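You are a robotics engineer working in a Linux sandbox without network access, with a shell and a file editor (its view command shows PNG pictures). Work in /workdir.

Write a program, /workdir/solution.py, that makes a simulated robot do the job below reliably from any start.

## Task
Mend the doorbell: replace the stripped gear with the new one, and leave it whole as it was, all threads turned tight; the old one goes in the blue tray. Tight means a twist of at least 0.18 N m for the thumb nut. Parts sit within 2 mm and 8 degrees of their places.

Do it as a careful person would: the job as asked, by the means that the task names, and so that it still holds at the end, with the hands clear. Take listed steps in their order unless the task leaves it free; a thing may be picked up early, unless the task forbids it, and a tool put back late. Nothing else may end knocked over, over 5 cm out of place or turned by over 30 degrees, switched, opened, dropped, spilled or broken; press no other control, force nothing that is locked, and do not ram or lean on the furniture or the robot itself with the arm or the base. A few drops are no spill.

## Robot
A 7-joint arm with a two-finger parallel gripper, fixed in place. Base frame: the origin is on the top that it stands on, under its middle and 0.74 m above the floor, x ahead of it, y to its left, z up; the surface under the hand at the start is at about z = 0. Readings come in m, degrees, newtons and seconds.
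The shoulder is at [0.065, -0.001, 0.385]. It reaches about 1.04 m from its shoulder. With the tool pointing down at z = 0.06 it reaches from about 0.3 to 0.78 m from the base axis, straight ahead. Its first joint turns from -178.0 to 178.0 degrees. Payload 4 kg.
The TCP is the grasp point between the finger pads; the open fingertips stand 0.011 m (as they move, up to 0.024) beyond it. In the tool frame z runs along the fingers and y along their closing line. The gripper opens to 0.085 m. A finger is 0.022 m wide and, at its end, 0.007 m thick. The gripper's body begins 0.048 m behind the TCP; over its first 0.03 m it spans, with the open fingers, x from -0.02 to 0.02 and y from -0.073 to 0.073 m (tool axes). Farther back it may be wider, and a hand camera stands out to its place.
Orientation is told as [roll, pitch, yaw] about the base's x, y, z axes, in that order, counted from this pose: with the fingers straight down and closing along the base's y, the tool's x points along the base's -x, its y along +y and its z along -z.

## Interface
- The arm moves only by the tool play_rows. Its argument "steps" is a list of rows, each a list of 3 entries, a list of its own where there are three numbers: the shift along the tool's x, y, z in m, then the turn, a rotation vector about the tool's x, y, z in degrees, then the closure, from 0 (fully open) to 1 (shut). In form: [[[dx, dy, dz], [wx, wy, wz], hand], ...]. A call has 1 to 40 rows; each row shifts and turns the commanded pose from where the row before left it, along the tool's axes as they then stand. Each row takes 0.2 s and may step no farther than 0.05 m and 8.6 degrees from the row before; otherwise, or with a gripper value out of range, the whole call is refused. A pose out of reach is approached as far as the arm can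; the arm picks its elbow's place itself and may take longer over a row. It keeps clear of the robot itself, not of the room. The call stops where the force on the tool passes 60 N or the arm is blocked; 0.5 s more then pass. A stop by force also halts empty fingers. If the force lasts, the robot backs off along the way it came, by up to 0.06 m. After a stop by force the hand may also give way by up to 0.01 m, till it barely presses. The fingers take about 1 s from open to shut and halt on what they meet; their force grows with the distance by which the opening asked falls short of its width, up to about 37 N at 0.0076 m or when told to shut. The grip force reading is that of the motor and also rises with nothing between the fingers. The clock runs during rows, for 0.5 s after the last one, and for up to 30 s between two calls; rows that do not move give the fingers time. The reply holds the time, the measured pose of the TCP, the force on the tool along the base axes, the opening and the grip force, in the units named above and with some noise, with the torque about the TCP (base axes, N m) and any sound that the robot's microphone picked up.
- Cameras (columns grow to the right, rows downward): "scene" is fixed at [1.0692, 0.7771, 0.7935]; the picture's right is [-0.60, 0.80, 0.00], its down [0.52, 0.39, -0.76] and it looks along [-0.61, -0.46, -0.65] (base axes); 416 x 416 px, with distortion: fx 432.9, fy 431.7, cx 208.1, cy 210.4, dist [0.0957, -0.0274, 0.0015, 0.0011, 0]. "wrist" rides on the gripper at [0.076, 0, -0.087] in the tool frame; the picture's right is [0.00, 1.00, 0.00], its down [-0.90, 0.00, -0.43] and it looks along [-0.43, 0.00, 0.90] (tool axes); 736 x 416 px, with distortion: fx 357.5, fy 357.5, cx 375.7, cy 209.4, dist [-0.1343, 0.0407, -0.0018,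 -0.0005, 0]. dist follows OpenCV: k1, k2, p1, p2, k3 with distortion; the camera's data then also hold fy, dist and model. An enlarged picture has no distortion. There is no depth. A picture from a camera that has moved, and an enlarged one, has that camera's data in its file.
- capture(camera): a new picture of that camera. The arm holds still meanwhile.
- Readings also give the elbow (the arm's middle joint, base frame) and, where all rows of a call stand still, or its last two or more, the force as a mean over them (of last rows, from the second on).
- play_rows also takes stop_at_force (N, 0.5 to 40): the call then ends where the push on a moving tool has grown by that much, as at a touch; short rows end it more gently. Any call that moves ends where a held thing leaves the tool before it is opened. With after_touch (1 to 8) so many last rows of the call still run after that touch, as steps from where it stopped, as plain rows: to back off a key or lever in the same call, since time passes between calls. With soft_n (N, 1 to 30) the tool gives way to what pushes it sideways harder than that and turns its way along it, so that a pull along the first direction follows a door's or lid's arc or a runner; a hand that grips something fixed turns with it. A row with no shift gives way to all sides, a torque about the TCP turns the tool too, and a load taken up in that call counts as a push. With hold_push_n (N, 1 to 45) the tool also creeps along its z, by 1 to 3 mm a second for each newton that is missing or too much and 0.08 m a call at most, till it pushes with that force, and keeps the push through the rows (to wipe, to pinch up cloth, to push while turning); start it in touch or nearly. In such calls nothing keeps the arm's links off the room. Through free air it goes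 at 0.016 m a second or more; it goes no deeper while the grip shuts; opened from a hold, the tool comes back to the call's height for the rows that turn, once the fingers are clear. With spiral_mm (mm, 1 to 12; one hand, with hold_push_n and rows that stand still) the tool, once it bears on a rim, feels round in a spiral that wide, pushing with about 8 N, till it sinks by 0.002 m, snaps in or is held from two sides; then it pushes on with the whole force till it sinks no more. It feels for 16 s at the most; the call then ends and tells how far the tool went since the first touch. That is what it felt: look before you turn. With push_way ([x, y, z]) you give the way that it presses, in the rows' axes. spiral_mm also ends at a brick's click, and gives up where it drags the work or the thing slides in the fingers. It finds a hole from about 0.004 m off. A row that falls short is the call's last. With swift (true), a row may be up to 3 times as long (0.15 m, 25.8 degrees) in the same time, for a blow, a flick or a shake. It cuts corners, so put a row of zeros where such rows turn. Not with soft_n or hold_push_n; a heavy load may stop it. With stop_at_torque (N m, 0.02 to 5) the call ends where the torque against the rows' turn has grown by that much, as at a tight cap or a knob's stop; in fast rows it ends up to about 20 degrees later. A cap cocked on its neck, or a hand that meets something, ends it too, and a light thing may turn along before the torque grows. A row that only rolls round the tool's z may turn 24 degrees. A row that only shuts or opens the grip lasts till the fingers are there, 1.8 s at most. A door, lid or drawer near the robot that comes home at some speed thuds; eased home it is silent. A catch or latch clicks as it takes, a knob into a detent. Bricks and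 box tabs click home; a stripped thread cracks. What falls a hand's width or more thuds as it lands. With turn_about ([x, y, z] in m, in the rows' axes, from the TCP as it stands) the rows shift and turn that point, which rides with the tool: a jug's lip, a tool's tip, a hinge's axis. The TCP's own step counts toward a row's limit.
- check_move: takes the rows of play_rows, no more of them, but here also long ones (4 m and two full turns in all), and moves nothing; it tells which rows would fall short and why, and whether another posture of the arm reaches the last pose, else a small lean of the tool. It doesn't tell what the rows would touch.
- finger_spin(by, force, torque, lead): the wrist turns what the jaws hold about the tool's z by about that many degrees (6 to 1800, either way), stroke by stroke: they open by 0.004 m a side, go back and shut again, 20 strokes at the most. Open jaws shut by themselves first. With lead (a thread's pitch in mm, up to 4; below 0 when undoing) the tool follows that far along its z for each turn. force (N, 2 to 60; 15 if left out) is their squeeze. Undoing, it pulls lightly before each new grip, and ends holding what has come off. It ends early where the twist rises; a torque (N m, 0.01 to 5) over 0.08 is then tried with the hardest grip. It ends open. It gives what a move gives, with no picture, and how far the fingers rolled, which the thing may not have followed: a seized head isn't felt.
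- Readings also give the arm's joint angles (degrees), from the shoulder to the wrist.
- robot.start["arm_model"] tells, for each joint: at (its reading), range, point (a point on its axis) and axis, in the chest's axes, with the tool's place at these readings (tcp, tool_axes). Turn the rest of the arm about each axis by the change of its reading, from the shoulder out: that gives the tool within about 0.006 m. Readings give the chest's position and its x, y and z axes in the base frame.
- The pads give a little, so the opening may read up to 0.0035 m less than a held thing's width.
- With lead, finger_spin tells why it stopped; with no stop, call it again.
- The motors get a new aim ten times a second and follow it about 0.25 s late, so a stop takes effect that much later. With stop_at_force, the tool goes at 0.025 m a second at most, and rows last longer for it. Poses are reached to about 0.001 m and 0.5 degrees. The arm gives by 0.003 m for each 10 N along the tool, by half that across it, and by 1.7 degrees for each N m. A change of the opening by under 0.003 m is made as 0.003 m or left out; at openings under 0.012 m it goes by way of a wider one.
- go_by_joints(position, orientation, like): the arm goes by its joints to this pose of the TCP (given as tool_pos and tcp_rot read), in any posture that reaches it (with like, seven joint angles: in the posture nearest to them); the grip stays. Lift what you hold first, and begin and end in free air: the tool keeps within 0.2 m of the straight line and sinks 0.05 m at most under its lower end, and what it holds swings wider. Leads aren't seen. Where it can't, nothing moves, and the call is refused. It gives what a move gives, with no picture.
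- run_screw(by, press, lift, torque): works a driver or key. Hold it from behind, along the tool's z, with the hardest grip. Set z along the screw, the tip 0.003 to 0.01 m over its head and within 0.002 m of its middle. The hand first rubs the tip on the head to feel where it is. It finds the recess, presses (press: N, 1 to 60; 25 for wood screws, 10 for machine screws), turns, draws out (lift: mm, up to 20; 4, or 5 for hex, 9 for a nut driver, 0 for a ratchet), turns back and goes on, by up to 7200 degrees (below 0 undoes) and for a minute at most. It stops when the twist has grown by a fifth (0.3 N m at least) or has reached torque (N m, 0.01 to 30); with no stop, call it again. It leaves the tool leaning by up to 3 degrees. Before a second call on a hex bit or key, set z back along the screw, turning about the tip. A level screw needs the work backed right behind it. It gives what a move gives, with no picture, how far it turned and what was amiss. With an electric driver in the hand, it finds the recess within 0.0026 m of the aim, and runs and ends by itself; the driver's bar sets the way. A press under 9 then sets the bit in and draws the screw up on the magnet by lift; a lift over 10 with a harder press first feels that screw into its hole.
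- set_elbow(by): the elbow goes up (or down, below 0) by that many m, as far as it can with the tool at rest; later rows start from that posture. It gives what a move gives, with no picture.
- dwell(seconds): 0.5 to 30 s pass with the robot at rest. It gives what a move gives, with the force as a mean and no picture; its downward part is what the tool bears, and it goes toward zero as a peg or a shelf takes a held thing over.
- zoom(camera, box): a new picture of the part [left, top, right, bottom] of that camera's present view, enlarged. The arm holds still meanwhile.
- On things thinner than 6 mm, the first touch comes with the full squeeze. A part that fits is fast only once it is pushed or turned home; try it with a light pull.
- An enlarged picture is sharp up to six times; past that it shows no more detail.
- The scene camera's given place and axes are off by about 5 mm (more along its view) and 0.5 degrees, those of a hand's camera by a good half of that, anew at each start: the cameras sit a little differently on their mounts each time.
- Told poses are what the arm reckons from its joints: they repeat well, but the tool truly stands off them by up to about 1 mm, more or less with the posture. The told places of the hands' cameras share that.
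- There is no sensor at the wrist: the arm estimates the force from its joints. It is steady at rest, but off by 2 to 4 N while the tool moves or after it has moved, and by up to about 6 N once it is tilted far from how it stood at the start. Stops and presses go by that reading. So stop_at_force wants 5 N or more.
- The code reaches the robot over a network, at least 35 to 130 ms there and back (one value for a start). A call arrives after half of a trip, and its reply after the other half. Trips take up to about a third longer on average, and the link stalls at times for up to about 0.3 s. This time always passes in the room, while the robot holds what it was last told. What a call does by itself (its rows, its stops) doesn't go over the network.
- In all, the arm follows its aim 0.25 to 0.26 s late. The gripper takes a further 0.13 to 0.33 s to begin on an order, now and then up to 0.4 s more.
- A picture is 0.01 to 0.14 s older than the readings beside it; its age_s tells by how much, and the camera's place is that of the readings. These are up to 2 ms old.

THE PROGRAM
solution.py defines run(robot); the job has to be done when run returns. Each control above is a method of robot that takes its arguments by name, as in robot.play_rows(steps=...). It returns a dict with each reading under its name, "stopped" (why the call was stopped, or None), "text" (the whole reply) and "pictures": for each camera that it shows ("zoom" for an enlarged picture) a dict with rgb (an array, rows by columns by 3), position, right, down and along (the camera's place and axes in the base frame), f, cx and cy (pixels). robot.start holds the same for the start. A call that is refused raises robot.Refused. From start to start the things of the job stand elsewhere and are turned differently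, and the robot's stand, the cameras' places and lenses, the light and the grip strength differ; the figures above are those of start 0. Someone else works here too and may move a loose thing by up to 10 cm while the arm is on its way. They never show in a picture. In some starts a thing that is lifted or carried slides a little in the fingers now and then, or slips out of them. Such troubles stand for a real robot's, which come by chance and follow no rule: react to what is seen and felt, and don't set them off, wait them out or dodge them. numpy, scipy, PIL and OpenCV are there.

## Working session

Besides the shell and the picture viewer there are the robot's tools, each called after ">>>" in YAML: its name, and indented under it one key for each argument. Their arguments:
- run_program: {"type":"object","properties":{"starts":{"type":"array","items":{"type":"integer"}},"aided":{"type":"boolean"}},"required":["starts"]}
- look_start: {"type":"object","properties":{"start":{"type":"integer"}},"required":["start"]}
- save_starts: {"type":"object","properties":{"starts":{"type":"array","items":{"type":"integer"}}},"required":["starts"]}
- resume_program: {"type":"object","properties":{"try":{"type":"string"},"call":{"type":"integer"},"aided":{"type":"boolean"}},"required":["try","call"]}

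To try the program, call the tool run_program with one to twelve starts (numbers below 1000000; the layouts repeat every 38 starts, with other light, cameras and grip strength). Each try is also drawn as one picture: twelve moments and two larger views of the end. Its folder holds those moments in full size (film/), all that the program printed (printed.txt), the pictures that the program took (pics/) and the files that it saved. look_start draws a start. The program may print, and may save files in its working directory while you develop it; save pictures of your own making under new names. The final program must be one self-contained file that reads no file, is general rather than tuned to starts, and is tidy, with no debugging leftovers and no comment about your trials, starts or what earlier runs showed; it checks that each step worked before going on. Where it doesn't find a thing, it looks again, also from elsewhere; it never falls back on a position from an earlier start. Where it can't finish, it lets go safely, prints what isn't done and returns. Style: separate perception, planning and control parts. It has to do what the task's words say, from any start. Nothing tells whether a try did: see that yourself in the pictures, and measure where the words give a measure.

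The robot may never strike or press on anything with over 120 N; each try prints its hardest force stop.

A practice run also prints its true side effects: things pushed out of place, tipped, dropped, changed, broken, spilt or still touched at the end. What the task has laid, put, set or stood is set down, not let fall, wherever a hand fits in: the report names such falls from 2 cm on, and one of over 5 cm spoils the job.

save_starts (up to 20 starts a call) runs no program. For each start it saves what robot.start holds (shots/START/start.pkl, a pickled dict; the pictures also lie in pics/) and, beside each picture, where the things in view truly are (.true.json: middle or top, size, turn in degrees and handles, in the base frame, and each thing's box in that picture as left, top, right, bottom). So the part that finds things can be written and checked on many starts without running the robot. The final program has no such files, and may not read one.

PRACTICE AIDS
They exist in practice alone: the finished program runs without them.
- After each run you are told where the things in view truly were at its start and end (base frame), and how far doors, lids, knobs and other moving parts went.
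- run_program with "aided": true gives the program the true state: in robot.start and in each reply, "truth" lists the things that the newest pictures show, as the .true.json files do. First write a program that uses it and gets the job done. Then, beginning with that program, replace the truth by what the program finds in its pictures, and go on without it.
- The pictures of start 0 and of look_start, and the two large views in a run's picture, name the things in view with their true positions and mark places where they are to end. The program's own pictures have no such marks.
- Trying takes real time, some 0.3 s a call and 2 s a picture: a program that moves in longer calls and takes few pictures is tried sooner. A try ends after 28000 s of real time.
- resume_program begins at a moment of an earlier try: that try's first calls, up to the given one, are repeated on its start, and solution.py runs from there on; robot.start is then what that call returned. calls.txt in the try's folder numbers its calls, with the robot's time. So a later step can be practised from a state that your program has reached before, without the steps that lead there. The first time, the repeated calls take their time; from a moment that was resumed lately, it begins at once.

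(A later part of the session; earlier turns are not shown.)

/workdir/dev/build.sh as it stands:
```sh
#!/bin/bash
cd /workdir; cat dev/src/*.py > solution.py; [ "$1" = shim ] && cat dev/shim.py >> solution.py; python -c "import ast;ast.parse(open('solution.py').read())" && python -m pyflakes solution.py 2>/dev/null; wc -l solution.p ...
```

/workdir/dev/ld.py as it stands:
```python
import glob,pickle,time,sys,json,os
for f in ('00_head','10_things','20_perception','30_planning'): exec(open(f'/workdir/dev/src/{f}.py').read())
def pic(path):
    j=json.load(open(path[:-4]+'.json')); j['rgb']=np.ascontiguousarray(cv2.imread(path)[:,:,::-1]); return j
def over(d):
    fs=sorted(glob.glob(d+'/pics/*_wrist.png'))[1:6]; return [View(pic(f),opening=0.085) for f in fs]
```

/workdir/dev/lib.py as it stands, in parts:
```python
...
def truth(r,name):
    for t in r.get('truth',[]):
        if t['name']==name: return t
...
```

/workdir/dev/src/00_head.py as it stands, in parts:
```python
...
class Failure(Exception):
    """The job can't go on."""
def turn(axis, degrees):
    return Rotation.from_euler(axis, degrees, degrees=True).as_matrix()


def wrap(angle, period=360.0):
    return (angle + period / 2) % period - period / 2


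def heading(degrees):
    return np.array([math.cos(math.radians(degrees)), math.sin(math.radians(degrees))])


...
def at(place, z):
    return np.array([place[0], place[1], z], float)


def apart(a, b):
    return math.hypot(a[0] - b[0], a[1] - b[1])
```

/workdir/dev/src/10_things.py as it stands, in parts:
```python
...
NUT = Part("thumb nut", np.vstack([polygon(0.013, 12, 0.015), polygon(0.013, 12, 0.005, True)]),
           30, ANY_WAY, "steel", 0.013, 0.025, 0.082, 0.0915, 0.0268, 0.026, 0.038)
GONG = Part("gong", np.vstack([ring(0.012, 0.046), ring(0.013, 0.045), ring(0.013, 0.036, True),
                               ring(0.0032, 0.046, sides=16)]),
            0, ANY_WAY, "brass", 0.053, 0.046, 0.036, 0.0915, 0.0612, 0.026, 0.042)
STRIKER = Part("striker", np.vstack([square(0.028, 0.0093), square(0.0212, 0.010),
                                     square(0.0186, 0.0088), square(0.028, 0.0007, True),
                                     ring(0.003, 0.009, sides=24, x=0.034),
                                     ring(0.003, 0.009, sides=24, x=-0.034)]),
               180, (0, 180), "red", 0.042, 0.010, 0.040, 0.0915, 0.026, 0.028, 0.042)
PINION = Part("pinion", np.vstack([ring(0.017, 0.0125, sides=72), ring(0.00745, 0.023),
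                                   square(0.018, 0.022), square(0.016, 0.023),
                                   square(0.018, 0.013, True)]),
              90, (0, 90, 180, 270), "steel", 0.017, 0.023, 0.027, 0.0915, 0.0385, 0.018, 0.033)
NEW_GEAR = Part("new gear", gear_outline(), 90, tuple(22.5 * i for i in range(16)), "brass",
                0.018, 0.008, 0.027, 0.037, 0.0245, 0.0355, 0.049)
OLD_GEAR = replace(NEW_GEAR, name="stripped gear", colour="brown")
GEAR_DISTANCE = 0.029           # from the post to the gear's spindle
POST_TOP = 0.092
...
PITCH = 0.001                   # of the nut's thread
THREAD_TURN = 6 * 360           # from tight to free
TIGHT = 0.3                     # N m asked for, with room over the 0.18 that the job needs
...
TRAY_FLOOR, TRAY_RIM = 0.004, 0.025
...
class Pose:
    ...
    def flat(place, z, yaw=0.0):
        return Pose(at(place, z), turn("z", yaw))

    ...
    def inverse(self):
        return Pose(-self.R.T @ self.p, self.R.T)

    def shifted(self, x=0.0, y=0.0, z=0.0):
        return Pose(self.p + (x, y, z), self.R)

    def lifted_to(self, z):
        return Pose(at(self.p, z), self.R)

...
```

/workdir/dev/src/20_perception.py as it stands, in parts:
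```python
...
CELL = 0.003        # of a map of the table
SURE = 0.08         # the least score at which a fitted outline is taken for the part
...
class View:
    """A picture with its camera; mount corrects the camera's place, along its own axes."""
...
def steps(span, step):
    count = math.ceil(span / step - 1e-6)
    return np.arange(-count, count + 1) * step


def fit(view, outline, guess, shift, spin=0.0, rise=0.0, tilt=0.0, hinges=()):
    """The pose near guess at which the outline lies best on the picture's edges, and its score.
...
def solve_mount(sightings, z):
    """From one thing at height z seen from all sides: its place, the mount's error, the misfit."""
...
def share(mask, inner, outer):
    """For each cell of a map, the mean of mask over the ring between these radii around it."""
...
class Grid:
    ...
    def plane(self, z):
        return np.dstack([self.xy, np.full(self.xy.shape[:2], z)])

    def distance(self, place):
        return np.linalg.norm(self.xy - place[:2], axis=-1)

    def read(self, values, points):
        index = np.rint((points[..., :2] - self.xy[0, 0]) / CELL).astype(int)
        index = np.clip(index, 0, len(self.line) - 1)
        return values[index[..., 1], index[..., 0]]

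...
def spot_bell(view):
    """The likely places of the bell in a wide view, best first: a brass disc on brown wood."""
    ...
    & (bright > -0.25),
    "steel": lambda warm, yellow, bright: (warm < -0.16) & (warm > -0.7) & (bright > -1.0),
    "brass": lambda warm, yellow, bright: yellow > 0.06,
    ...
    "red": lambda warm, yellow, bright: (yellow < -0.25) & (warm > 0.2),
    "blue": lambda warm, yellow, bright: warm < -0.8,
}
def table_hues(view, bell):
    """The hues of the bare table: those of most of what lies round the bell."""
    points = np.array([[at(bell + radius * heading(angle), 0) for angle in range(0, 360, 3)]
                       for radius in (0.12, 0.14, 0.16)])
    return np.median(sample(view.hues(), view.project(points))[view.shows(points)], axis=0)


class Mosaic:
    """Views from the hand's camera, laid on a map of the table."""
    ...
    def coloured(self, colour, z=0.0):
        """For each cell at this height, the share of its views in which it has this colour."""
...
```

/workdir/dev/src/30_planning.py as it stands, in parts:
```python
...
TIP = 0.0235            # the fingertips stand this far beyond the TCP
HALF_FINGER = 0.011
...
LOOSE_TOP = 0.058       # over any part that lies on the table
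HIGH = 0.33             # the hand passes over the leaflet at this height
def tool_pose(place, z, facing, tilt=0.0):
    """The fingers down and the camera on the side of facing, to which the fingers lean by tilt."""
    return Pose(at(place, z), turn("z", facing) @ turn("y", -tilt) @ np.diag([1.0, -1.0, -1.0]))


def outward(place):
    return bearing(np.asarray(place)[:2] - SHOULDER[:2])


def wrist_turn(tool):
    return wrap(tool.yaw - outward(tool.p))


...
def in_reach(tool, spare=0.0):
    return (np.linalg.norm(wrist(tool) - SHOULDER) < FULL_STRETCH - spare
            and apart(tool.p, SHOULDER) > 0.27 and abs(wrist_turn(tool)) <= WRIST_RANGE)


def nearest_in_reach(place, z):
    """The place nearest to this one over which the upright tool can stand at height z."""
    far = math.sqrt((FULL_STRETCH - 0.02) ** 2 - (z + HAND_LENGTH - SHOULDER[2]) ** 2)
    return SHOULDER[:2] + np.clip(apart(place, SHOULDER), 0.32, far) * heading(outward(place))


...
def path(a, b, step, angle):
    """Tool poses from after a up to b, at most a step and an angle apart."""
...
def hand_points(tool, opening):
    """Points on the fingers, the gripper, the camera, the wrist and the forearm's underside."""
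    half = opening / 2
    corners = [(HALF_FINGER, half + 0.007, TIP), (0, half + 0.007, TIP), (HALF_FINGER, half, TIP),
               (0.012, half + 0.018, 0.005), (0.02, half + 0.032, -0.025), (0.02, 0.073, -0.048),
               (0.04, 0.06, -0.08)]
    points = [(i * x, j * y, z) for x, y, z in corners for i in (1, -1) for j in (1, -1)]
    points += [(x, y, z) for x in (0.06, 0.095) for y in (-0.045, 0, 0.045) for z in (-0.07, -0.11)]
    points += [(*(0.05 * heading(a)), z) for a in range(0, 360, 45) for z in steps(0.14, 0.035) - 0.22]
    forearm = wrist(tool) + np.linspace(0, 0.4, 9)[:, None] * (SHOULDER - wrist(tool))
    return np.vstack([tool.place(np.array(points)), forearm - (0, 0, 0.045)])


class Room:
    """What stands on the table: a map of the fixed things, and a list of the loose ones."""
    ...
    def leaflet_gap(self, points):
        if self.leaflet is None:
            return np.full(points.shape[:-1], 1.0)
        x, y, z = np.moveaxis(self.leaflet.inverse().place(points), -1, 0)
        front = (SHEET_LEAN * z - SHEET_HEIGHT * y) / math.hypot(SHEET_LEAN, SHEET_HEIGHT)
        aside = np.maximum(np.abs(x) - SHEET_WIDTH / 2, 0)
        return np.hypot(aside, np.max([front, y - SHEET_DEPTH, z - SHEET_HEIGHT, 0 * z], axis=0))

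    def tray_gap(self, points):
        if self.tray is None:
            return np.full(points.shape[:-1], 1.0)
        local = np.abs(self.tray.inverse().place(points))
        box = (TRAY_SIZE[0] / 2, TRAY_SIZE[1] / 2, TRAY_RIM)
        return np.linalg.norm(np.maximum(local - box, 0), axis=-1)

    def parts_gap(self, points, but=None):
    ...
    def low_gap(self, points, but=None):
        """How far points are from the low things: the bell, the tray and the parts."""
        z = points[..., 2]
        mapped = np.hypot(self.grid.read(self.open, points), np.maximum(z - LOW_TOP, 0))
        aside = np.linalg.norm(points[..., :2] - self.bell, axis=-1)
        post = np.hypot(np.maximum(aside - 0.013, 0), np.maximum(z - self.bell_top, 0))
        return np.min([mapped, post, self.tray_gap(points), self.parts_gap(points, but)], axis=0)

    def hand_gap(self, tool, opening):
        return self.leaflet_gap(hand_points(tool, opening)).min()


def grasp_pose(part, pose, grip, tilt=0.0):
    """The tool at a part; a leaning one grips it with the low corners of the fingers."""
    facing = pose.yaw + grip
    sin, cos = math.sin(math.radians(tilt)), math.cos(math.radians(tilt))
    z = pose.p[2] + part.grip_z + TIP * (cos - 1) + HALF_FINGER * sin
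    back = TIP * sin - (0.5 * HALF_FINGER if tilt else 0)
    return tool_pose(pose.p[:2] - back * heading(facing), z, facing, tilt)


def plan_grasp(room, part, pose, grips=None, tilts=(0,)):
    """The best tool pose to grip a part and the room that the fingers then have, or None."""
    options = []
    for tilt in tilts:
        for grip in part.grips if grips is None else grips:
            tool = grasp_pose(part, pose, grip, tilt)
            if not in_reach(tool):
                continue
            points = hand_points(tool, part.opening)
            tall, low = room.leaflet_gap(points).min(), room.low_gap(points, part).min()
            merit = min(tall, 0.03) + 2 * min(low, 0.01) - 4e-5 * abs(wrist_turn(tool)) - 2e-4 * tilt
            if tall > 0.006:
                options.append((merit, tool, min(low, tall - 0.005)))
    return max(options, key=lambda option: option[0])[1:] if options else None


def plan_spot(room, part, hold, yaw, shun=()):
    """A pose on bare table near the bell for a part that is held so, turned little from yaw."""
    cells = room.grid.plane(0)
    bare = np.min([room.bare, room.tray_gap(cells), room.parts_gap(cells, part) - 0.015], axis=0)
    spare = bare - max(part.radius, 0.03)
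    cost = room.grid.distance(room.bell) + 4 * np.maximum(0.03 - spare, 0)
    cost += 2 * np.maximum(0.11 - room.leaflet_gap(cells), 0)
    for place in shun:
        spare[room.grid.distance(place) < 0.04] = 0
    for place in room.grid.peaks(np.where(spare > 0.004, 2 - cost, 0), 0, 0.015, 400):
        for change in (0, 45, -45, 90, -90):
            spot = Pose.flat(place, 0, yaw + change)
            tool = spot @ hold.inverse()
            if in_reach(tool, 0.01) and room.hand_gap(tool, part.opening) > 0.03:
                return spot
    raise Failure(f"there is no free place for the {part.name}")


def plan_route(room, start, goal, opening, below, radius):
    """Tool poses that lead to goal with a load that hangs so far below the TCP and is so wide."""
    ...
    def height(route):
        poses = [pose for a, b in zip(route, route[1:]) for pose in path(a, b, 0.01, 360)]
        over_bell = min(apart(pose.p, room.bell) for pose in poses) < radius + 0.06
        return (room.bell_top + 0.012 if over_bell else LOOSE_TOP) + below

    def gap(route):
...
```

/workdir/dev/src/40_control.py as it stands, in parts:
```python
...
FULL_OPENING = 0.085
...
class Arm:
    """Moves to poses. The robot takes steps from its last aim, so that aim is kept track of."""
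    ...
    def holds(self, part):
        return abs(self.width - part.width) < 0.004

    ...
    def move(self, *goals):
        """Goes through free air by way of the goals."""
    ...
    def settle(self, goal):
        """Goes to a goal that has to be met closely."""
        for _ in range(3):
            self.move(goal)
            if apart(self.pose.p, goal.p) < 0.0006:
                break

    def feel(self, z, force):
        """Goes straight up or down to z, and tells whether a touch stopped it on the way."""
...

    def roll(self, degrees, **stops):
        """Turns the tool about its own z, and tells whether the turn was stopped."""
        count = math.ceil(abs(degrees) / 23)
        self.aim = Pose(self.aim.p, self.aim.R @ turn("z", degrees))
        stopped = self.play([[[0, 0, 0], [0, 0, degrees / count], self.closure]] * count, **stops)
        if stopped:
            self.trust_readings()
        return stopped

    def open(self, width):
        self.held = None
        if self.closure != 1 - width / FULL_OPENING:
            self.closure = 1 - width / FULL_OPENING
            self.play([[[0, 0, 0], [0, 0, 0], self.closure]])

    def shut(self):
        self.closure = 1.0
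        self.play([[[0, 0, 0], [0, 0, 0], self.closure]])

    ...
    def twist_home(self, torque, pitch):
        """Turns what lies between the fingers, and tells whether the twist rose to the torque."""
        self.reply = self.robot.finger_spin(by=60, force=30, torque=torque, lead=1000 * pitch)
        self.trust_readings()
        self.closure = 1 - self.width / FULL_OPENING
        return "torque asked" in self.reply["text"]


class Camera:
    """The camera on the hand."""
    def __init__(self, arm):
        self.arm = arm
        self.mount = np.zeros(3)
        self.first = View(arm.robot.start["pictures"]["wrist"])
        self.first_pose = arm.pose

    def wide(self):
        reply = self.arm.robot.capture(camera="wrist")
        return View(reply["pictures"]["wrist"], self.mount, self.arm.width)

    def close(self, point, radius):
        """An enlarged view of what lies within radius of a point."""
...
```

```bash
cd /workdir; python - <<'E'
s=open('dev/src/20_perception.py').read()
s=s.replace('warm < -0.8,','warm < -0.58,').replace('(warm < -0.16) & (warm > -0.7)','(warm < -0.16) & (warm > -0.65)')
open('dev/src/20_perception.py','w').write(s)
s=open('dev/src/30_planning.py').read()
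s=s.replace('''    points += [(x, y, z) for x in (0.06, 0.095) for y in (-0.045, 0, 0.045) for z in (-0.07, -0.11)]''','''    points += [(x, y, z) for x in (0.055, 0.075, 0.095) for y in steps(0.045, 0.015)
               for z in (-0.07, -0.11)]''')
s=s.replace('''        post = np.hypot(np.maximum(aside - 0.013, 0), np.maximum(z - self.bell_top, 0))
        return np.min([mapped, post, self.tray_gap(points), self.parts_gap(points, but)], axis=0)
''','''        bell = [np.hypot(np.maximum(aside - part.radius, 0), np.maximum(z - top, 0))
                for part, top in ((GONG, 0.075), (NUT, self.bell_top))]
        return np.min([mapped, *bell, self.tray_gap(points), self.parts_gap(points, but)], axis=0)

    def passing_height(self, places, radius):
        """The height at which something of this radius passes freely over these places."""
        over_bell = min(apart(place, self.bell) for place in places) < radius + 0.06
        return self.bell_top + 0.012 if over_bell else LOOSE_TOP
''')
a=s.index('def plan_grasp'); b=s.index('def plan_spot')
s=s[:a]+'''@dataclass(frozen=True)
class Grasp:
    grip: float     # the turn from the part's x to the tool's
    tilt: float
    room: float     # left round the hand

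    def tool(self, part, pose):
        """The tool at a part; a leaning one grips it with the low corners of the fingers."""
        facing = pose.yaw + self.grip
        cos, sin = heading(self.tilt)
        z = pose.p[2] + part.grip_z + TIP * (cos - 1) + HALF_FINGER * sin
        back = TIP * sin - (0.5 * HALF_FINGER if self.tilt else 0)
        return tool_pose(pose.p[:2] - back * heading(facing), z, facing, self.tilt)


def best_grasp(room, part, pose, grips, tilts=(0,)):
    """Of these grasps, the one that leaves the hand the most room, or None."""
    options = []
    for grasp in (Grasp(grip, tilt, 0) for tilt in tilts for grip in grips):
        tool = grasp.tool(part, pose)
        if not in_reach(tool):
            continue
        points = hand_points(tool, part.opening)
        tall, low = room.leaflet_gap(points).min(), room.low_gap(points, part).min()
        merit = min(tall, 0.03) + 2 * min(low, 0.01) - 4e-5 * abs(wrist_turn(tool)) - 2e-4 * tool.lean
        if tall > 0.006:
            options.append((merit, replace(grasp, room=min(low, tall - 0.008))))
    return max(options, key=lambda option: option[0])[1] if options else None


def plan_grasp(room, part, pose, wanted):
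    """An upright grasp at one of the wanted grips where there is room for it, else any grasp."""
    choices = [best_grasp(room, part, pose, wanted), best_grasp(room, part, pose, part.grips),
               best_grasp(room, part, pose, part.grips, (10, 20, 30, 40))]
    choices = [grasp for grasp in choices if grasp]
    if not choices:
        return None
    return max(choices, key=lambda grasp: min(grasp.room, 0.004))


'''+s[b:]
a=s.index('def grasp_pose'); b=s.index('@dataclass(frozen=True)\nclass Grasp'); s=s[:a]+s[b:]
s=s.replace('''        poses = [pose for a, b in zip(route, route[1:]) for pose in path(a, b, 0.01, 360)]
        over_bell = min(apart(pose.p, room.bell) for pose in poses) < radius + 0.06
        return (room.bell_top + 0.012 if over_bell else LOOSE_TOP) + below
''','''        places = [pose.p for a, b in zip(route, route[1:]) for pose in path(a, b, 0.01, 360)]
        return room.passing_height(places, radius) + below
''')
open('dev/src/30_planning.py','w').write(s)
E
cat > dev/src/50_job.py <<'E'
# ---------------------------------------------------------------------------------------------
# The job
# ---------------------------------------------------------------------------------------------

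STROKE = 250        # of the wrist, in turning the nut
NUDGES = ((0, 0, 0), (0, 0, 0), (0.001, 0, 2), (-0.001, 0, -2), (0, 0.001, -4), (0, -0.001, 4))


class Job:
    def __init__(self, robot):
        self.robot = robot
        self.arm = Arm(robot)
        self.camera = Camera(self.arm)
        self.room = None
        self.wood = None        # the hues of the table
        self.seats = {}         # for each part, its pose in the whole bell
        self.grips = {}         # and the grip at which it was taken from there
        self.hold = None        # the pose of the held part in the tool's frame

    # Getting about

    def load(self):
        """How far the hand and what it holds reach below the TCP, and how far to the side."""
        radius = self.arm.width / 2 + 0.02
        if not self.arm.held:
            return TIP, radius
        return max(TIP, np.linalg.norm(self.hold.p)), max(radius, self.arm.held.radius)

    def travel(self, goal):
        self.arm.move(*plan_route(self.room, self.arm.aim, goal, self.arm.width, *self.load()))

    def over(self, tool):
        below, radius = self.load()
        passing = self.room.passing_height([tool.p], radius) + below
        return tool.lifted_to(max(tool.p[2] + 0.03, passing))

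    def rise(self):
        self.arm.move(self.over(self.arm.aim))

    def look_round(self, place, z=HIGH, turns=(144, 72, 0, -72, -144)):
        place = nearest_in_reach(place, z)
        side = 1 if wrist_turn(self.arm.aim) > 0 else -1
        stances = [tool_pose(place, z, outward(place) + side * angle) for angle in turns]
        if z < HIGH and min(self.room.hand_gap(tool, FULL_OPENING) for tool in stances) < 0.025:
            return self.look_round(place, HIGH, turns)
        views = []
        for tool in stances:
            if z < HIGH:
                self.travel(tool)
            else:
                self.arm.move(self.arm.aim.lifted_to(max(HIGH, self.arm.aim.p[2])), tool)
            views.append(self.camera.wide())
        return views

    def search(self, place):
        """Maps of the table: first round a place, then from over the bell and all about it."""
        yield Mosaic(self.look_round(place, 0.17), self.wood, place, 0.25)
        bell = self.room.bell
        for centre in [bell] + [bell + 0.2 * heading(outward(bell) + a) for a in (90, -90, 180)]:
            yield Mosaic(self.look_round(centre), self.wood, centre, 0.45)

    # Learning where things are

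    def wide_views(self):
        yield View(self.robot.start["pictures"]["scene"])
        for angle in (0, 40, -40, 80, -80):
            yield from self.look_round(0.55 * heading(angle), turns=(60, -60))
            yield View(self.robot.capture(camera="scene")["pictures"]["scene"])

    def find_bell(self):
        """The bell's place, and views from over it."""
        for view in self.wide_views():
            for place in spot_bell(view):
                views = self.look_round(place)
                seen = [p for view in views for p in spot_bell(view) if apart(p, place) < 0.08]
                if len(seen) >= 3:
                    return np.median(seen, axis=0), views
        raise Failure("the doorbell wasn't found")

    def measure_nut(self, place):
        """Looks at the nut from three sides, which gives the bell's axis and the camera's mount."""
        for z in (0.145, 0.155, 0.15):
            side = 1 if wrist_turn(self.arm.aim) > 0 else -1
            sightings = []
            for angle in (STROKE / 2, 0, -STROKE / 2):
                self.travel(tool_pose(place, z, outward(place) + side * angle))
                view = self.camera.close(at(place, NUT.seat_z + 0.015), 0.032)
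                pose, score = fit(view, NUT.outline, Pose.flat(place, NUT.seat_z), 0.014, 15, 0.01)
                if score > SURE:
                    sightings.append((view, pose))
            if len(sightings) == 3:
                axis, mount, misfit = solve_mount(sightings, NUT.seat_z)
                if misfit < 0.0015:
                    self.camera.mount = mount
                    return Pose.flat(axis, NUT.seat_z, sightings[0][1].yaw)
        raise Failure("the thumb nut wasn't made out")

    def survey(self):
        bell, views = self.find_bell()
        self.wood = np.median([table_hues(view, bell) for view in views], axis=0)
        mosaic = Mosaic(views, self.wood, bell, 0.45)
        self.room = Room(bell, mosaic)
        tray, score = mosaic.tray()
        self.room.tray = tray if score > 0.5 else self.find_tray(bell)
        for place in self.candidates(NEW_GEAR, mosaic)[:1]:
            self.room.lying[NEW_GEAR] = Pose.flat(place, 0)
        self.seats[NUT] = self.measure_nut(bell)
        self.room.bell = self.seats[NUT].p[:2]

    def find_tray(self, place):
        for mosaic in self.search(place):
            tray, score = mosaic.tray()
            if score > 0.5:
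                return tray
        raise Failure("the blue tray wasn't found")

    def candidates(self, part, mosaic):
        cells = mosaic.grid.plane(0)
        on_table = share(mosaic.coloured("table"), part.radius + 0.008, part.radius + 0.03) > 0.3
        allowed = (self.room.leaflet_gap(cells) > 0) & (on_table | (self.room.tray_gap(cells) == 0))
        return mosaic.spot(part, allowed & (mosaic.grid.distance(self.room.bell) > 0.06))

    def guesses(self, part):
        """Where a part that is off the bell may lie: first where it was last seen."""
        last = self.room.lying.pop(part, None)
        if last:
            yield last
        for mosaic in self.search(last.p[:2] if last else self.room.bell):
            for place in self.candidates(part, mosaic):
                yield Pose.flat(place, 0, last.yaw if last else 0)

    def sight(self, part, guess, shift, spin=None, rise=0.0):
        """A close look at a part: its pose, or None where it isn't near the guess."""
        radius = np.hypot(part.outline[:, 0], part.outline[:, 1]).max() + shift + 0.004
        view = self.camera.close(guess.place(np.array([0, 0, part.outline[:, 2].mean()])), radius)
        spin = part.symmetry / 2 if spin is None else min(spin, part.symmetry / 2)
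        pose, score = fit(view, part.outline, guess, shift, spin, rise)
        return pose if score > SURE else None

    def find(self, part, wanted):
        """Brings the hand over a part that is off the bell; gives its pose and how to grasp it."""
        for guess in self.guesses(part):
            for _ in range(3):
                grasp = plan_grasp(self.room, part, guess, wanted)
                if grasp is None:
                    break
                self.travel(self.over(grasp.tool(part, guess)))
                self.arm.open(part.opening)
                pose = self.sight(part, guess, 0.012)
                if pose is None:
                    break
                self.room.lying[part] = pose
                if apart(pose.p, guess.p) < 0.004 and abs(wrap(pose.yaw - guess.yaw)) < 5:
                    return pose, grasp
                guess = pose
        raise Failure(f"the {part.name} wasn't found within reach")

    def find_on_bell(self, part):
        """Brings the hand over the topmost part of the bell; gives its pose and how to grasp it."""
        bell, out = self.room.bell, outward(self.room.bell)
        self.arm.open(part.opening)
        for angle in (0, 60, -60):
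            guess = self.seats.get(part)
            if guess is None or angle:
                self.travel(self.over(tool_pose(bell, part.seat_z + part.grip_z, out + angle)))
                guess = self.first_sight(part)
            if guess is None:
                continue
            grasp = self.grasp_on_bell(part, guess)
            self.travel(self.over(grasp.tool(part, guess)))
            pose = self.sight(part, guess, 0.004, 12)
            if pose:
                return pose, grasp
        raise Failure(f"the {part.name} wasn't made out on the bell")

    def first_sight(self, part):
        bell = self.room.bell
        if part is not OLD_GEAR:
            yaw = self.seats[STRIKER].yaw if part is PINION else outward(bell)
            return self.sight(part, Pose.flat(bell, part.seat_z, yaw), 0.003)
        view = self.camera.close(at(bell, part.seat_z + part.height), GEAR_DISTANCE + 0.022)
        sides = [self.seats[PINION].yaw + angle for angle in (0, 90, 180, 270)]
        guesses = [Pose.flat(bell + GEAR_DISTANCE * heading(side), part.seat_z, side) for side in sides]
        pose, score = max((fit(view, part.outline, guess, 0.005, 10) for guess in guesses),
                          key=lambda entry: entry[1])
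        return pose if score > SURE else None

    def grasp_on_bell(self, part, pose):
        """The fingers pass either side of the post at the gear; the wrist is turned the least."""
        grips = (0, 180) if part is OLD_GEAR else part.grips
        return min((Grasp(grip, 0, 0) for grip in grips),
                   key=lambda grasp: abs(wrist_turn(grasp.tool(part, pose))))

    # Handling

    def grip(self, part, pose, grasp):
        """Comes down on a part and shuts the fingers on it; tells whether it is then held."""
        tool = grasp.tool(part, pose)
        self.arm.settle(tool.lifted_to(self.arm.aim.p[2]))
        self.arm.lower(tool.p[2], 8)
        if self.arm.pose.p[2] < tool.p[2] + 0.003:
            self.arm.shut()
            pose = self.sight(part, pose, 0.004, 14) if self.arm.holds(part) else None
            if pose:
                self.hold = self.arm.pose.inverse() @ pose
                self.arm.held = part
                self.room.lying.pop(part, None)
                return True
            self.arm.open(part.opening)
        self.rise()
        return False

    def check_hold(self):
        """Looks at the held part, which may have slid or swung between the fingers."""
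        part, tool = self.arm.held, self.arm.pose
        guess = tool @ self.hold
        radius = np.hypot(part.outline[:, 0], part.outline[:, 1]).max() + 0.01
        view = self.camera.close(guess.place(np.array([0, 0, part.outline[:, 2].mean()])), radius)
        spin = min(14, part.symmetry / 2)
        pose, score = fit(view, part.outline, guess, 0.006, spin, 0.008, 12, [tool.R[:, 1]])
        if score < SURE:
            return
        swing = math.degrees(math.acos(min(1.0, pose.R[:, 2] @ guess.R[:, 2])))
        if swing < 2.5:
            upright = Pose(pose.p, turn("z", pose.yaw - guess.yaw) @ guess.R)
            slid = abs(pose.p[2] - guess.p[2]) > 0.001
            pose, _ = fit(view, part.outline, upright if slid else upright.lifted_to(guess.p[2]),
                          0.002, min(spin, 2), 0.002 * slid)
        self.hold = tool.inverse() @ pose

    def carried(self):
        return self.arm.pose @ self.hold

    def set_down(self, spot):
        """Sets the held part down at a spot, and tells whether it met the ground there."""
        part = self.arm.held
        self.travel(self.over(spot @ self.hold.inverse()))
        self.check_hold()
        tool = spot @ self.hold.inverse()
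        self.arm.move(tool.lifted_to(self.arm.aim.p[2]))
        touched = self.arm.lower(tool.p[2], 6, 0.006)
        pose = self.carried()
        landed = touched and pose.p[2] < spot.p[2] + 0.004
        if landed:
            self.arm.open(part.opening)
            self.room.lying[part] = Pose.flat(pose.p, spot.p[2], pose.yaw)
        self.rise()
        return landed

    def park(self):
        part, shun = self.arm.held, []
        for _ in range(4):
            hold = self.hold
            yaw = (Pose(self.arm.aim.p, self.arm.aim.R) @ hold).yaw
            spot = plan_spot(self.room, part, hold, yaw, shun)
            if self.set_down(spot):
                return
            shun.append(spot.p)
        raise Failure(f"the {part.name} couldn't be set down")

    def fetch(self, part):
        """Picks up a part that is off the bell, so that it can be put on from that grip."""
        wanted = (11.25 * k for k in (1, 7, 9, 15, 17, 23, 25, 31)) if part is NEW_GEAR else (
            part.grips if part in (NUT, OLD_GEAR) else [self.grips[part]])
        wanted = list(wanted)
        for _ in range(6):
            pose, grasp = self.find(part, wanted)
            if not self.grip(part, pose, grasp):
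                continue
            self.rise()
            if grasp.grip in wanted and not grasp.tilt:
                return
            self.park()
        raise Failure(f"the {part.name} couldn't be picked up")

    def take_off(self, part):
        for _ in range(4):
            pose, grasp = self.find_on_bell(part)
            self.seats[part] = pose
            if not self.grip(part, pose, grasp):
                continue
            self.seats[part] = Pose.flat(self.carried().p, part.seat_z, self.carried().yaw)
            self.grips[part] = grasp.grip
            free = self.arm.aim.p[2] + part.clear_z - part.seat_z + 0.004
            if not (self.arm.feel(free, 12) and self.arm.feel(free, 12)):
                return
            self.arm.lower(grasp.tool(part, pose).p[2], 8)
            self.arm.open(part.opening)
            self.rise()
        raise Failure(f"the {part.name} didn't come off")

    def seat_for(self, part):
        """Where the held part goes, turned so that the hand stands as it did in taking it off."""
        if part is not NEW_GEAR:
            return self.seats[part]
        seat, grip = self.seats[OLD_GEAR], self.grips[OLD_GEAR]
        quarters = round((grip - self.hold.inverse().yaw) / 90)
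        return Pose.flat(seat.p, part.seat_z, seat.yaw + 90 * quarters)

    def slide_on(self, seat, depth):
        """Lowers the held part to a seat, and tells whether it got to within depth of it."""
        part = self.arm.held
        self.travel(self.over(seat @ self.hold.inverse()))
        for x, y, yaw in NUDGES:
            self.check_hold()
            tool = Pose.flat(seat.p[:2] + (x, y), seat.p[2], seat.yaw + yaw) @ self.hold.inverse()
            above = tool.shifted(z=part.clear_z + 0.006 - seat.p[2])
            self.arm.move(above.lifted_to(self.arm.aim.p[2]))
            self.arm.settle(above)
            self.arm.lower(tool.p[2], 8, 0.004)
            if self.carried().p[2] < seat.p[2] + depth:
                return True
            self.arm.move(self.arm.aim.lifted_to(above.p[2]))
        return False

    def is_seated(self, part, seat):
        pose = self.sight(part, seat, 0.004, 12, 0.008)
        return (pose is not None and np.linalg.norm(pose.p - seat.p) < 0.0022
                and abs(wrap(pose.yaw - seat.yaw)) < (180 if part is NUT else 7))

    def put_on(self, part):
        for _ in range(3):
            self.fetch(part)
            seat = self.seat_for(part)
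            if self.slide_on(seat, 0.002):
                self.arm.open(part.opening)
                self.rise()
                if self.is_seated(part, seat):
                    return
                raise Failure(f"the {part.name} doesn't sit right")
            self.park()
        raise Failure(f"the {part.name} didn't go on")

    def scrap(self):
        """Lays the held old gear in the tray."""
        for _ in range(4):
            tray = self.room.tray
            tools = [tool_pose(tray.p, 0.15, tray.yaw + side) for side in (90, -90)]
            tool = min(tools, key=lambda tool: abs(wrist_turn(tool)))
            self.travel(tool)
            seen, score = Mosaic([self.camera.wide()], self.wood, tray.p, 0.25).tray()
            self.room.tray = seen if score > 0.5 else self.find_tray(tray.p[:2])
            if score > 0.5 and apart(seen.p, tray.p) < 0.02:
                spot = Pose.flat(seen.p, TRAY_FLOOR, (tool @ self.hold).yaw)
                if self.set_down(spot):
                    return
        raise Failure("the stripped gear couldn't be laid in the tray")

    # The nut

    def nut_tool(self, turned, side):
        """The tool on the nut when that is turned so far from tight, at one end of a stroke."""
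        z = NUT.seat_z + NUT.grip_z + PITCH * np.clip(turned, 0, THREAD_TURN) / 360
        return tool_pose(self.room.bell, z, outward(self.room.bell) + side * STROKE / 2)

    def grip_nut(self, tool):
        self.arm.move(tool)
        self.arm.shut()
        if not self.arm.holds(NUT):
            raise Failure("the thumb nut isn't between the fingers")

    def unscrew(self):
        tool = self.nut_tool(0, -1)
        self.travel(self.over(tool))
        self.arm.open(NUT.opening)
        self.arm.lower(tool.p[2], 8)
        for turned in range(STROKE, 2 * THREAD_TURN, STROKE):
            self.grip_nut(self.nut_tool(turned - STROKE, -1))
            self.arm.roll(-STROKE)
            tool = self.nut_tool(turned, 1)
            if turned > THREAD_TURN:
                self.arm.move(tool)
                if not self.arm.feel(tool.p[2] + 0.008, 7):
                    self.arm.held = NUT
                    self.hold = Pose(np.array([0, 0, NUT.grip_z]), np.diag([1.0, -1.0, -1.0]))
                    self.room.bell_top = POST_TOP
                    return
                self.arm.move(tool)
            self.arm.open(NUT.opening)
            self.arm.roll(STROKE)
        raise Failure("the thumb nut didn't come off")

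    def start_nut(self):
        """Sets the nut on the end of the thread and gives it its first stroke."""
        for _ in range(3):
            self.fetch(NUT)
            yaw = self.nut_tool(0, 1).yaw - self.hold.inverse().yaw
            start = Pose.flat(self.room.bell, NUT.seat_z + PITCH * THREAD_TURN / 360, yaw)
            if self.slide_on(start, 0.002):
                pressed = self.carried().p[2] - 0.001
                self.arm.move(*(Pose.flat(start.p, pressed - PITCH * a / 360, yaw - a) @ self.hold.inverse()
                                for a in np.linspace(0, STROKE, 33)))
                self.room.bell_top = start.p[2] + NUT.height
                return
            self.park()
        raise Failure("the thumb nut didn't go on its thread")

    def tighten(self, turned):
        """Runs the nut down from so far out, till the fingers slip on it, and tries the twist."""
        while turned > -120:
            self.arm.open(NUT.opening)
            self.arm.roll(-STROKE)
            self.grip_nut(self.nut_tool(turned, 1))
            self.arm.roll(STROKE)
            turned -= STROKE
        self.arm.open(NUT.opening)
        self.arm.move(self.nut_tool(0, 0))
        tight = self.arm.twist_home(TIGHT, PITCH)
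        self.arm.open(NUT.opening)
        self.rise()
        if not (tight and self.is_seated(NUT, self.seats[NUT])):
            raise Failure("the thumb nut isn't tight")

    def mend(self):
        self.survey()
        self.unscrew()
        self.park()
        for part in (GONG, STRIKER, PINION):
            self.take_off(part)
            self.park()
        self.take_off(OLD_GEAR)
        self.scrap()
        for part in (NEW_GEAR, PINION, STRIKER, GONG):
            self.put_on(part)
        self.start_nut()
        self.tighten(THREAD_TURN - STROKE)
        self.arm.move(self.arm.aim.lifted_to(0.22))


def run(robot):
    Job(robot).mend()
    print("The doorbell is mended.")
E
python - <<'E'
s=open('/workdir/dev/src/40_control.py').read()
s=s.replace('''    def roll(self''','''    def lower(self, z, force, beyond=0.0):
        """Feels its way down to z, or that far beyond; a touch that comes early is tried twice."""
        touched = self.feel(z - beyond, force)
        if touched and self.pose.p[2] > z + 0.002:
            touched = self.feel(z - beyond, force)
        return touched

    def roll(self''')
open('/workdir/dev/src/40_control.py','w').write(s)
E
cat > dev/t_plan.py <<'E'
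exec(open('/workdir/dev/ld.py').read())
o=[]
for d in sorted(glob.glob(sys.argv[1])):
    T=pickle.load(open(d+'/truth.pkl','rb')); c=np.array(T['brass gong']['centre'][:2]); views=over(d)
    wood=np.median([table_hues(v,c) for v in views],0); m=Mosaic(views,wood,c,0.45); room=Room(c,m); room.tray,ts=m.tray()
    g=Pose.flat(T['new gear']['centre'],0,T['new gear']['yaw']); room.lying[NEW_GEAR]=g; t0=time.time()
    gr=plan_grasp(room,NEW_GEAR,g,[11.25*k for k in (1,7,9,15,17,23,25,31)]); tl=gr.tool(NEW_GEAR,g)
    im=cv2.cvtColor(np.clip(room.bare*2500+60*(room.open>0),0,255).astype(np.uint8),cv2.COLOR_GRAY2BGR); px=lambda p:tuple(np.rint((p[:2]-m.grid.xy[0,0])/CELL).astype(int).tolist())
    for part in (NUT,GONG,STRIKER,PINION):
        hold=Pose(np.array([0,0,part.grip_z]),np.diag([1.,-1,-1]))
        try: s=plan_spot(room,part,hold,outward(c))
        except Failure as e: print(e); continue
        room.lying[part]=s; cv2.circle(im,px(s.p),int(part.radius/CELL),(0,0,255),1)
    for p in hand_points(tl,0.049): cv2.circle(im,px(p),0,(255,0,0) if p[2]<0.27 else (255,200,0),-1)
    r=plan_route(room,tool_pose(c,0.13,outward(c)),tl.lifted_to(0.085),0.049,TIP,0.045)
    for a,b in zip(r,r[1:]): cv2.line(im,px(a.p),px(b.p),(0,200,0),1)
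    print(d[9:],round(ts,2),gr,round(wrist_turn(tl)),'tall',round(room.hand_gap(tl,0.049),3),len(r),round(max(x.p[2] for x in r),2),round(time.time()-t0,1)); o.append(im[::-1])
while len(o)%4: o.append(o[0]*0)
cv2.imwrite('dev/a.png',np.vstack([np.hstack(o[k:k+4]) for k in range(0,len(o),4)]))
E
sed -i 's/tuple(22.5 \* i for i in range(16))/tuple(11.25 * i for i in range(1, 32, 2))/' dev/src/10_things.py
python dev/t_plan.py 'runs/014_*'
```

```text
start0 0.9 Grasp(grip=146.25, tilt=20, room=np.float64(0.013858031053482687)) 2 tall 0.022 3 0.14 2.5
start1 0.87 Grasp(grip=168.75, tilt=0, room=np.float64(0.019500000402331352)) -27 tall 0.067 3 0.14 2.6
start10 0.87 Grasp(grip=78.75, tilt=10, room=np.float64(0.040695074066738564)) 0 tall 0.159 3 0.14 2.6
start11 0.91 Grasp(grip=11.25, tilt=0, room=np.float64(0.017090700566768646)) -26 tall 0.139 3 0.14 2.7
start2 0.92 Grasp(grip=123.75, tilt=10, room=np.float64(0.01777925132545528)) -46 tall 0.094 3 0.14 2.7
start3 0.91 Grasp(grip=56.25, tilt=10, room=np.float64(0.032744271489440514)) -3 tall 0.149 3 0.14 2.7
start4 0.88 Grasp(grip=56.25, tilt=30, room=np.float64(0.1040159658814563)) -4 tall 0.13 3 0.14 2.5
start5 0.88 Grasp(grip=56.25, tilt=10, room=np.float64(0.018272100016474724)) -8 tall 0.21 3 0.14 2.7
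start6 0.87 Grasp(grip=348.75, tilt=0, room=np.float64(0.015300000086426735)) 115 tall 0.031 3 0.14 2.6
start7 0.89 Grasp(grip=101.25, tilt=10, room=np.float64(0.032592101384642275)) 4 tall 0.26 3 0.14 2.7
start8 0.88 Grasp(grip=11.25, tilt=0, room=np.float64(0.021272098645567894)) -55 tall 0.085 3 0.14 2.5
start9 0.89 Grasp(grip=11.25, tilt=0, room=np.float64(0.011099999770522118)) -15 tall 0.033 3 0.14 2.4
```

View /workdir/dev/a.png

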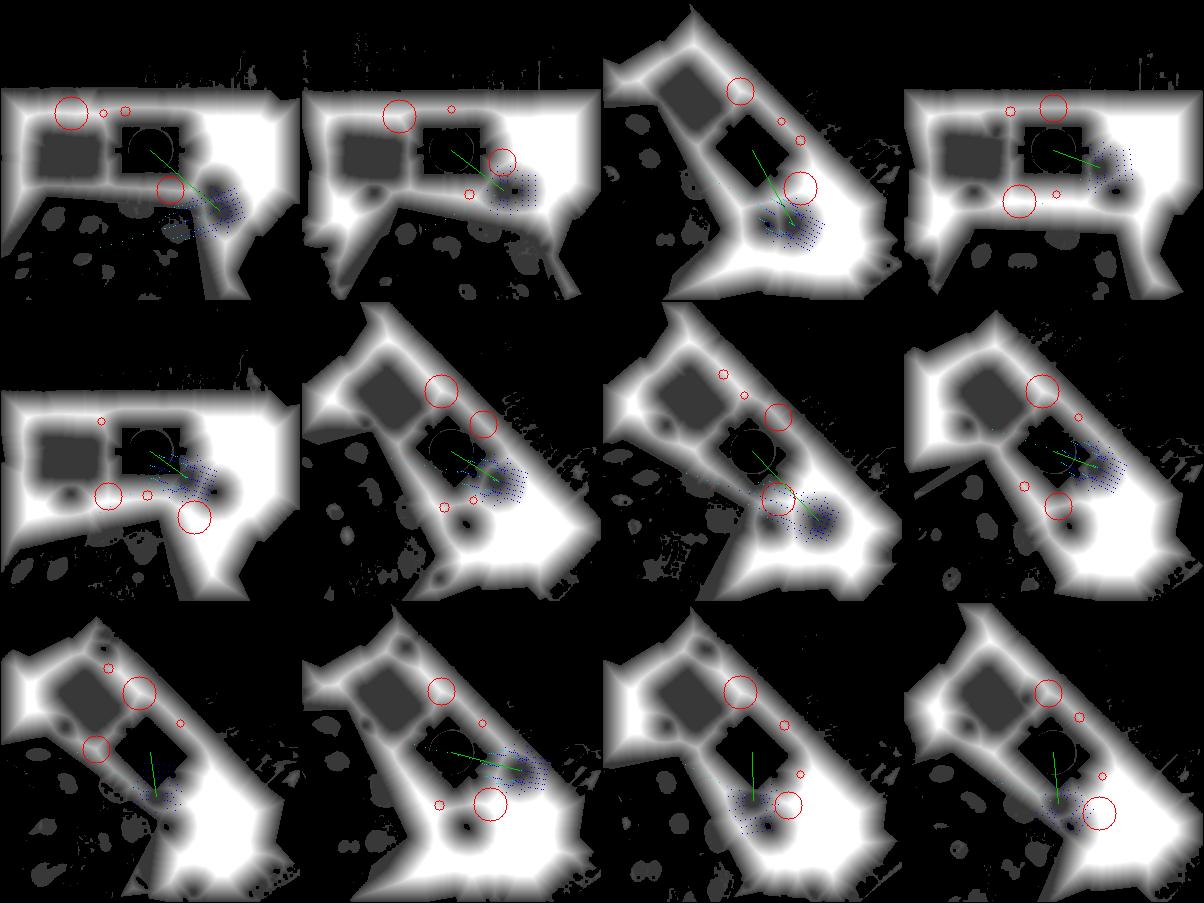

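```bash
cd /workdir; python - <<'E'
s=open('dev/src/50_job.py').read()
a=s.index('    def fetch(self'); b=s.index('    def take_off')
s=s[:a]+'''    def at_hand(self, part):
        """Finds a part, and moves it if it can't be gripped there in a way that lets it be put on."""
        wanted = {NEW_GEAR: GEAR_GRIPS, NUT: NUT.grips, OLD_GEAR: OLD_GEAR.grips}.get(part) or [self.grips[part]]
        for _ in range(5):
            pose, grasp = self.find(part, wanted)
            if grasp.grip in wanted and not grasp.tilt:
                return pose, grasp
            if self.grip(part, pose, grasp):
                self.rise()
                self.park()
        raise Failure(f"the {part.name} couldn't be brought within reach")

    def fetch(self, part):
        for _ in range(4):
            if self.grip(part, *self.at_hand(part)):
                self.rise()
                return
        raise Failure(f"the {part.name} couldn't be picked up")

'''+s[b:]
s=s.replace('''NUDGES =''','''GEAR_GRIPS = [grip for grip in NEW_GEAR.grips if abs(wrap(grip, 90)) < 12]     # clear of the post
NUDGES =''')
s=s.replace('''        self.survey()
''','''        self.survey()
        self.at_hand(NEW_GEAR)
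''')
s=s.replace('''            hold = self.hold
            yaw = (Pose(self.arm.aim.p, self.arm.aim.R) @ hold).yaw
            spot = plan_spot(self.room, part, hold, yaw, shun)
''','''            spot = plan_spot(self.room, part, self.hold, self.carried().yaw, shun)
''')
open('dev/src/50_job.py','w').write(s)
s=open('dev/src/30_planning.py').read()
s=s.replace('''            if in_reach(tool, 0.01) and room.hand_gap(tool, part.opening) > 0.03:
''','''            upright = tool_pose(place, part.grip_z, tool.yaw)
            if all(in_reach(t, 0.01) and room.hand_gap(t, part.opening) > 0.03 for t in (tool, upright)):
''')
open('dev/src/30_planning.py','w').write(s)
E
dev/build.sh shim
```

```text
1316 solution.py
```

>>> run_program:
  starts: [0,6,13,20]
  aided: true

```text
start 0: the program ran to its end; ended at 34 s after 17 calls; force stops 0; side effects: none; picture: runs/015_start0/film.png
truly, at the start (base frame, m): new gear middle [0.798, 0.232, 0.004], turned -127.0 degrees; brass gong middle [0.59, 0.41, 0.059], turned -180.0 degrees; thumb nut middle [0.59, 0.41, 0.094], turned -180.0 degrees; scrap top [0.36, 0.39, 0.004], turned 176.0 degrees; maple block middle [0.056, 0.465, 0.01], turned -90.0 degrees; maple block middle [-0.016, 0.465, 0.01], turned -89.0 degrees; walnut strip middle [0.064, 0.31, 0.01], turned -89.0 degrees; walnut strip middle [0.011, 0.31, 0.01], turned -89.0 degrees; maple block middle [-0.088, 0.465, 0.01], turned -90.0 degrees; walnut strip middle [-0.042, 0.31, 0.01], turned -89.0 degrees; walnut strip middle [-0.095, 0.31, 0.01], turned -88.0 degrees; blue tray middle [0.36, 0.39, 0.013], turned 176.0 degrees; maple block middle [-0.16, 0.465, 0.01], turned -89.0 degrees
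truly, at the end (base frame, m): new gear middle [0.798, 0.232, 0.004], turned -127.0 degrees; brass gong middle [0.59, 0.41, 0.059], turned -180.0 degrees; thumb nut middle [0.59, 0.41, 0.094], turned -180.0 degrees; scrap top [0.36, 0.39, 0.004], turned 176.0 degrees; leaflet middle [0.495, 0.161, 0.133], turned 176.0 degrees
~~~^^^^^^^^^^^^^^^^^^^^^^^^^^^^^^^^^^^^^^^^^^^^^^^^^^^^^^^^^^^^^^^^^^^^^^^^^^
  File "solution.py", line 750, in move
    stopped = self.play(self.rows_to(poses[1:]))
  File "solution.py", line 722, in play
    self.reply = self.robot.play_rows(steps=rows[i:i + 40], **stops)
                 ~~~~~~~~~~~~~~~~~~~~^^^^^^^^^^^^^^^^^^^^^^^^^^^^^^^
  File "solution.py", line 1296, in g
    _truth(r); return r
    ~~~~~~^^^
  File "solution.py", line 1283, in _truth
    k=(tuple(t['centre']),t['yaw'],t['tilt'],t['foot_top_z'][0]); _LAST[t['name']]=t
                          ~^^^^^^^
KeyError: 'yaw'

start 6: the program ran to its end; ended at 539 s after 279 calls; force stops 0; side effects: none; picture: runs/015_start6/film.png
truly, at the start (base frame, m): new gear middle [0.655, -0.329, 0.004], turned 97.0 degrees; brass gong middle [0.636, -0.198, 0.059], turned 135.0 degrees; thumb nut middle [0.636, -0.198, 0.094], turned 135.0 degrees; scrap top [0.46, -0.049, 0.004], turned 131.0 degrees; leaflet middle [0.436, -0.349, 0.133], turned 143.0 degrees
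truly, at the end (base frame, m): brass gong middle [0.636, -0.199, 0.059], turned 135.0 degrees; thumb nut middle [0.636, -0.198, 0.094], turned -61.0 degrees; stripped gear middle [0.461, -0.047, 0.008], turned -141.0 degrees; scrap top [0.46, -0.049, 0.004], turned 131.0 degrees; leaflet middle [0.436, -0.349, 0.133], turned 143.0 degrees; blue tray middle [0.46, -0.049, 0.013], turned 131.0 degrees
The doorbell is mended.

start 13: the program ran to its end; ended at 35 s after 17 calls; force stops 0; side effects: none; picture: runs/015_start13/film.png
truly, at the start (base frame, m): new gear middle [0.833, -0.397, 0.004], turned 130.0 degrees; brass gong middle [0.601, -0.163, 0.059], turned 135.0 degrees; thumb nut middle [0.601, -0.163, 0.094], turned 135.0 degrees; scrap top [0.424, -0.014, 0.004], turned 131.0 degrees; blue tray middle [0.424, -0.014, 0.013], turned 131.0 degrees
truly, at the end (base frame, m): new gear middle [0.833, -0.397, 0.004], turned 130.0 degrees; brass gong middle [0.601, -0.163, 0.059], turned 135.0 degrees; thumb nut middle [0.601, -0.163, 0.094], turned 135.0 degrees; scrap top [0.424, -0.014, 0.004], turned 131.0 degrees; orbital sander cord middle [1.016, -0.595, 0.009]
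~~~^^^^^^^^^^^^^^^^^^^^^^^^^^^^^^^^^^^^^^^^^^^^^^^^^^^^^^^^^^^^^^^^^^^^^^^^^^
  File "solution.py", line 750, in move
    stopped = self.play(self.rows_to(poses[1:]))
  File "solution.py", line 722, in play
    self.reply = self.robot.play_rows(steps=rows[i:i + 40], **stops)
                 ~~~~~~~~~~~~~~~~~~~~^^^^^^^^^^^^^^^^^^^^^^^^^^^^^^^
  File "solution.py", line 1296, in g
    _truth(r); return r
    ~~~~~~^^^
  File "solution.py", line 1283, in _truth
    k=(tuple(t['centre']),t['yaw'],t['tilt'],t['foot_top_z'][0]); _LAST[t['name']]=t
                          ~^^^^^^^
KeyError: 'yaw'

start 20: the program ran to its end; ended at 34 s after 17 calls; force stops 0; side effects: none; picture: runs/015_start20/film.png
truly, at the start (base frame, m): new gear middle [0.256, -0.555, 0.004], turned -91.0 degrees; brass gong middle [0.26, -0.39, 0.059], turned 90.0 degrees; thumb nut middle [0.26, -0.39, 0.094], turned 90.0 degrees; scrap top [0.24, -0.16, 0.004], turned 86.0 degrees
truly, at the end (base frame, m): new gear middle [0.256, -0.555, 0.004], turned -91.0 degrees; brass gong middle [0.26, -0.39, 0.059], turned 90.0 degrees; thumb nut middle [0.26, -0.39, 0.094], turned 90.0 degrees; stripped gear middle [0.26, -0.419, 0.031], turned 90.0 degrees; scrap top [0.24, -0.16, 0.004], turned 86.0 degrees; leaflet middle [0.031, -0.4, 0.133], turned 81.0 degrees; blue tray middle [0.24, -0.16, 0.013], turned 86.0 degrees
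~~~^^^^^^^^^^^^^^^^^^^^^^^^^^^^^^^^^^^^^^^^^^^^^^^^^^^^^^^^^^^^^^^^^^^^^^^^^^
  File "solution.py", line 750, in move
    stopped = self.play(self.rows_to(poses[1:]))
  File "solution.py", line 722, in play
    self.reply = self.robot.play_rows(steps=rows[i:i + 40], **stops)
                 ~~~~~~~~~~~~~~~~~~~~^^^^^^^^^^^^^^^^^^^^^^^^^^^^^^^
  File "solution.py", line 1296, in g
    _truth(r); return r
    ~~~~~~^^^
  File "solution.py", line 1283, in _truth
    k=(tuple(t['centre']),t['yaw'],t['tilt'],t['foot_top_z'][0]); _LAST[t['name']]=t
                          ~^^^^^^^
KeyError: 'yaw'
```

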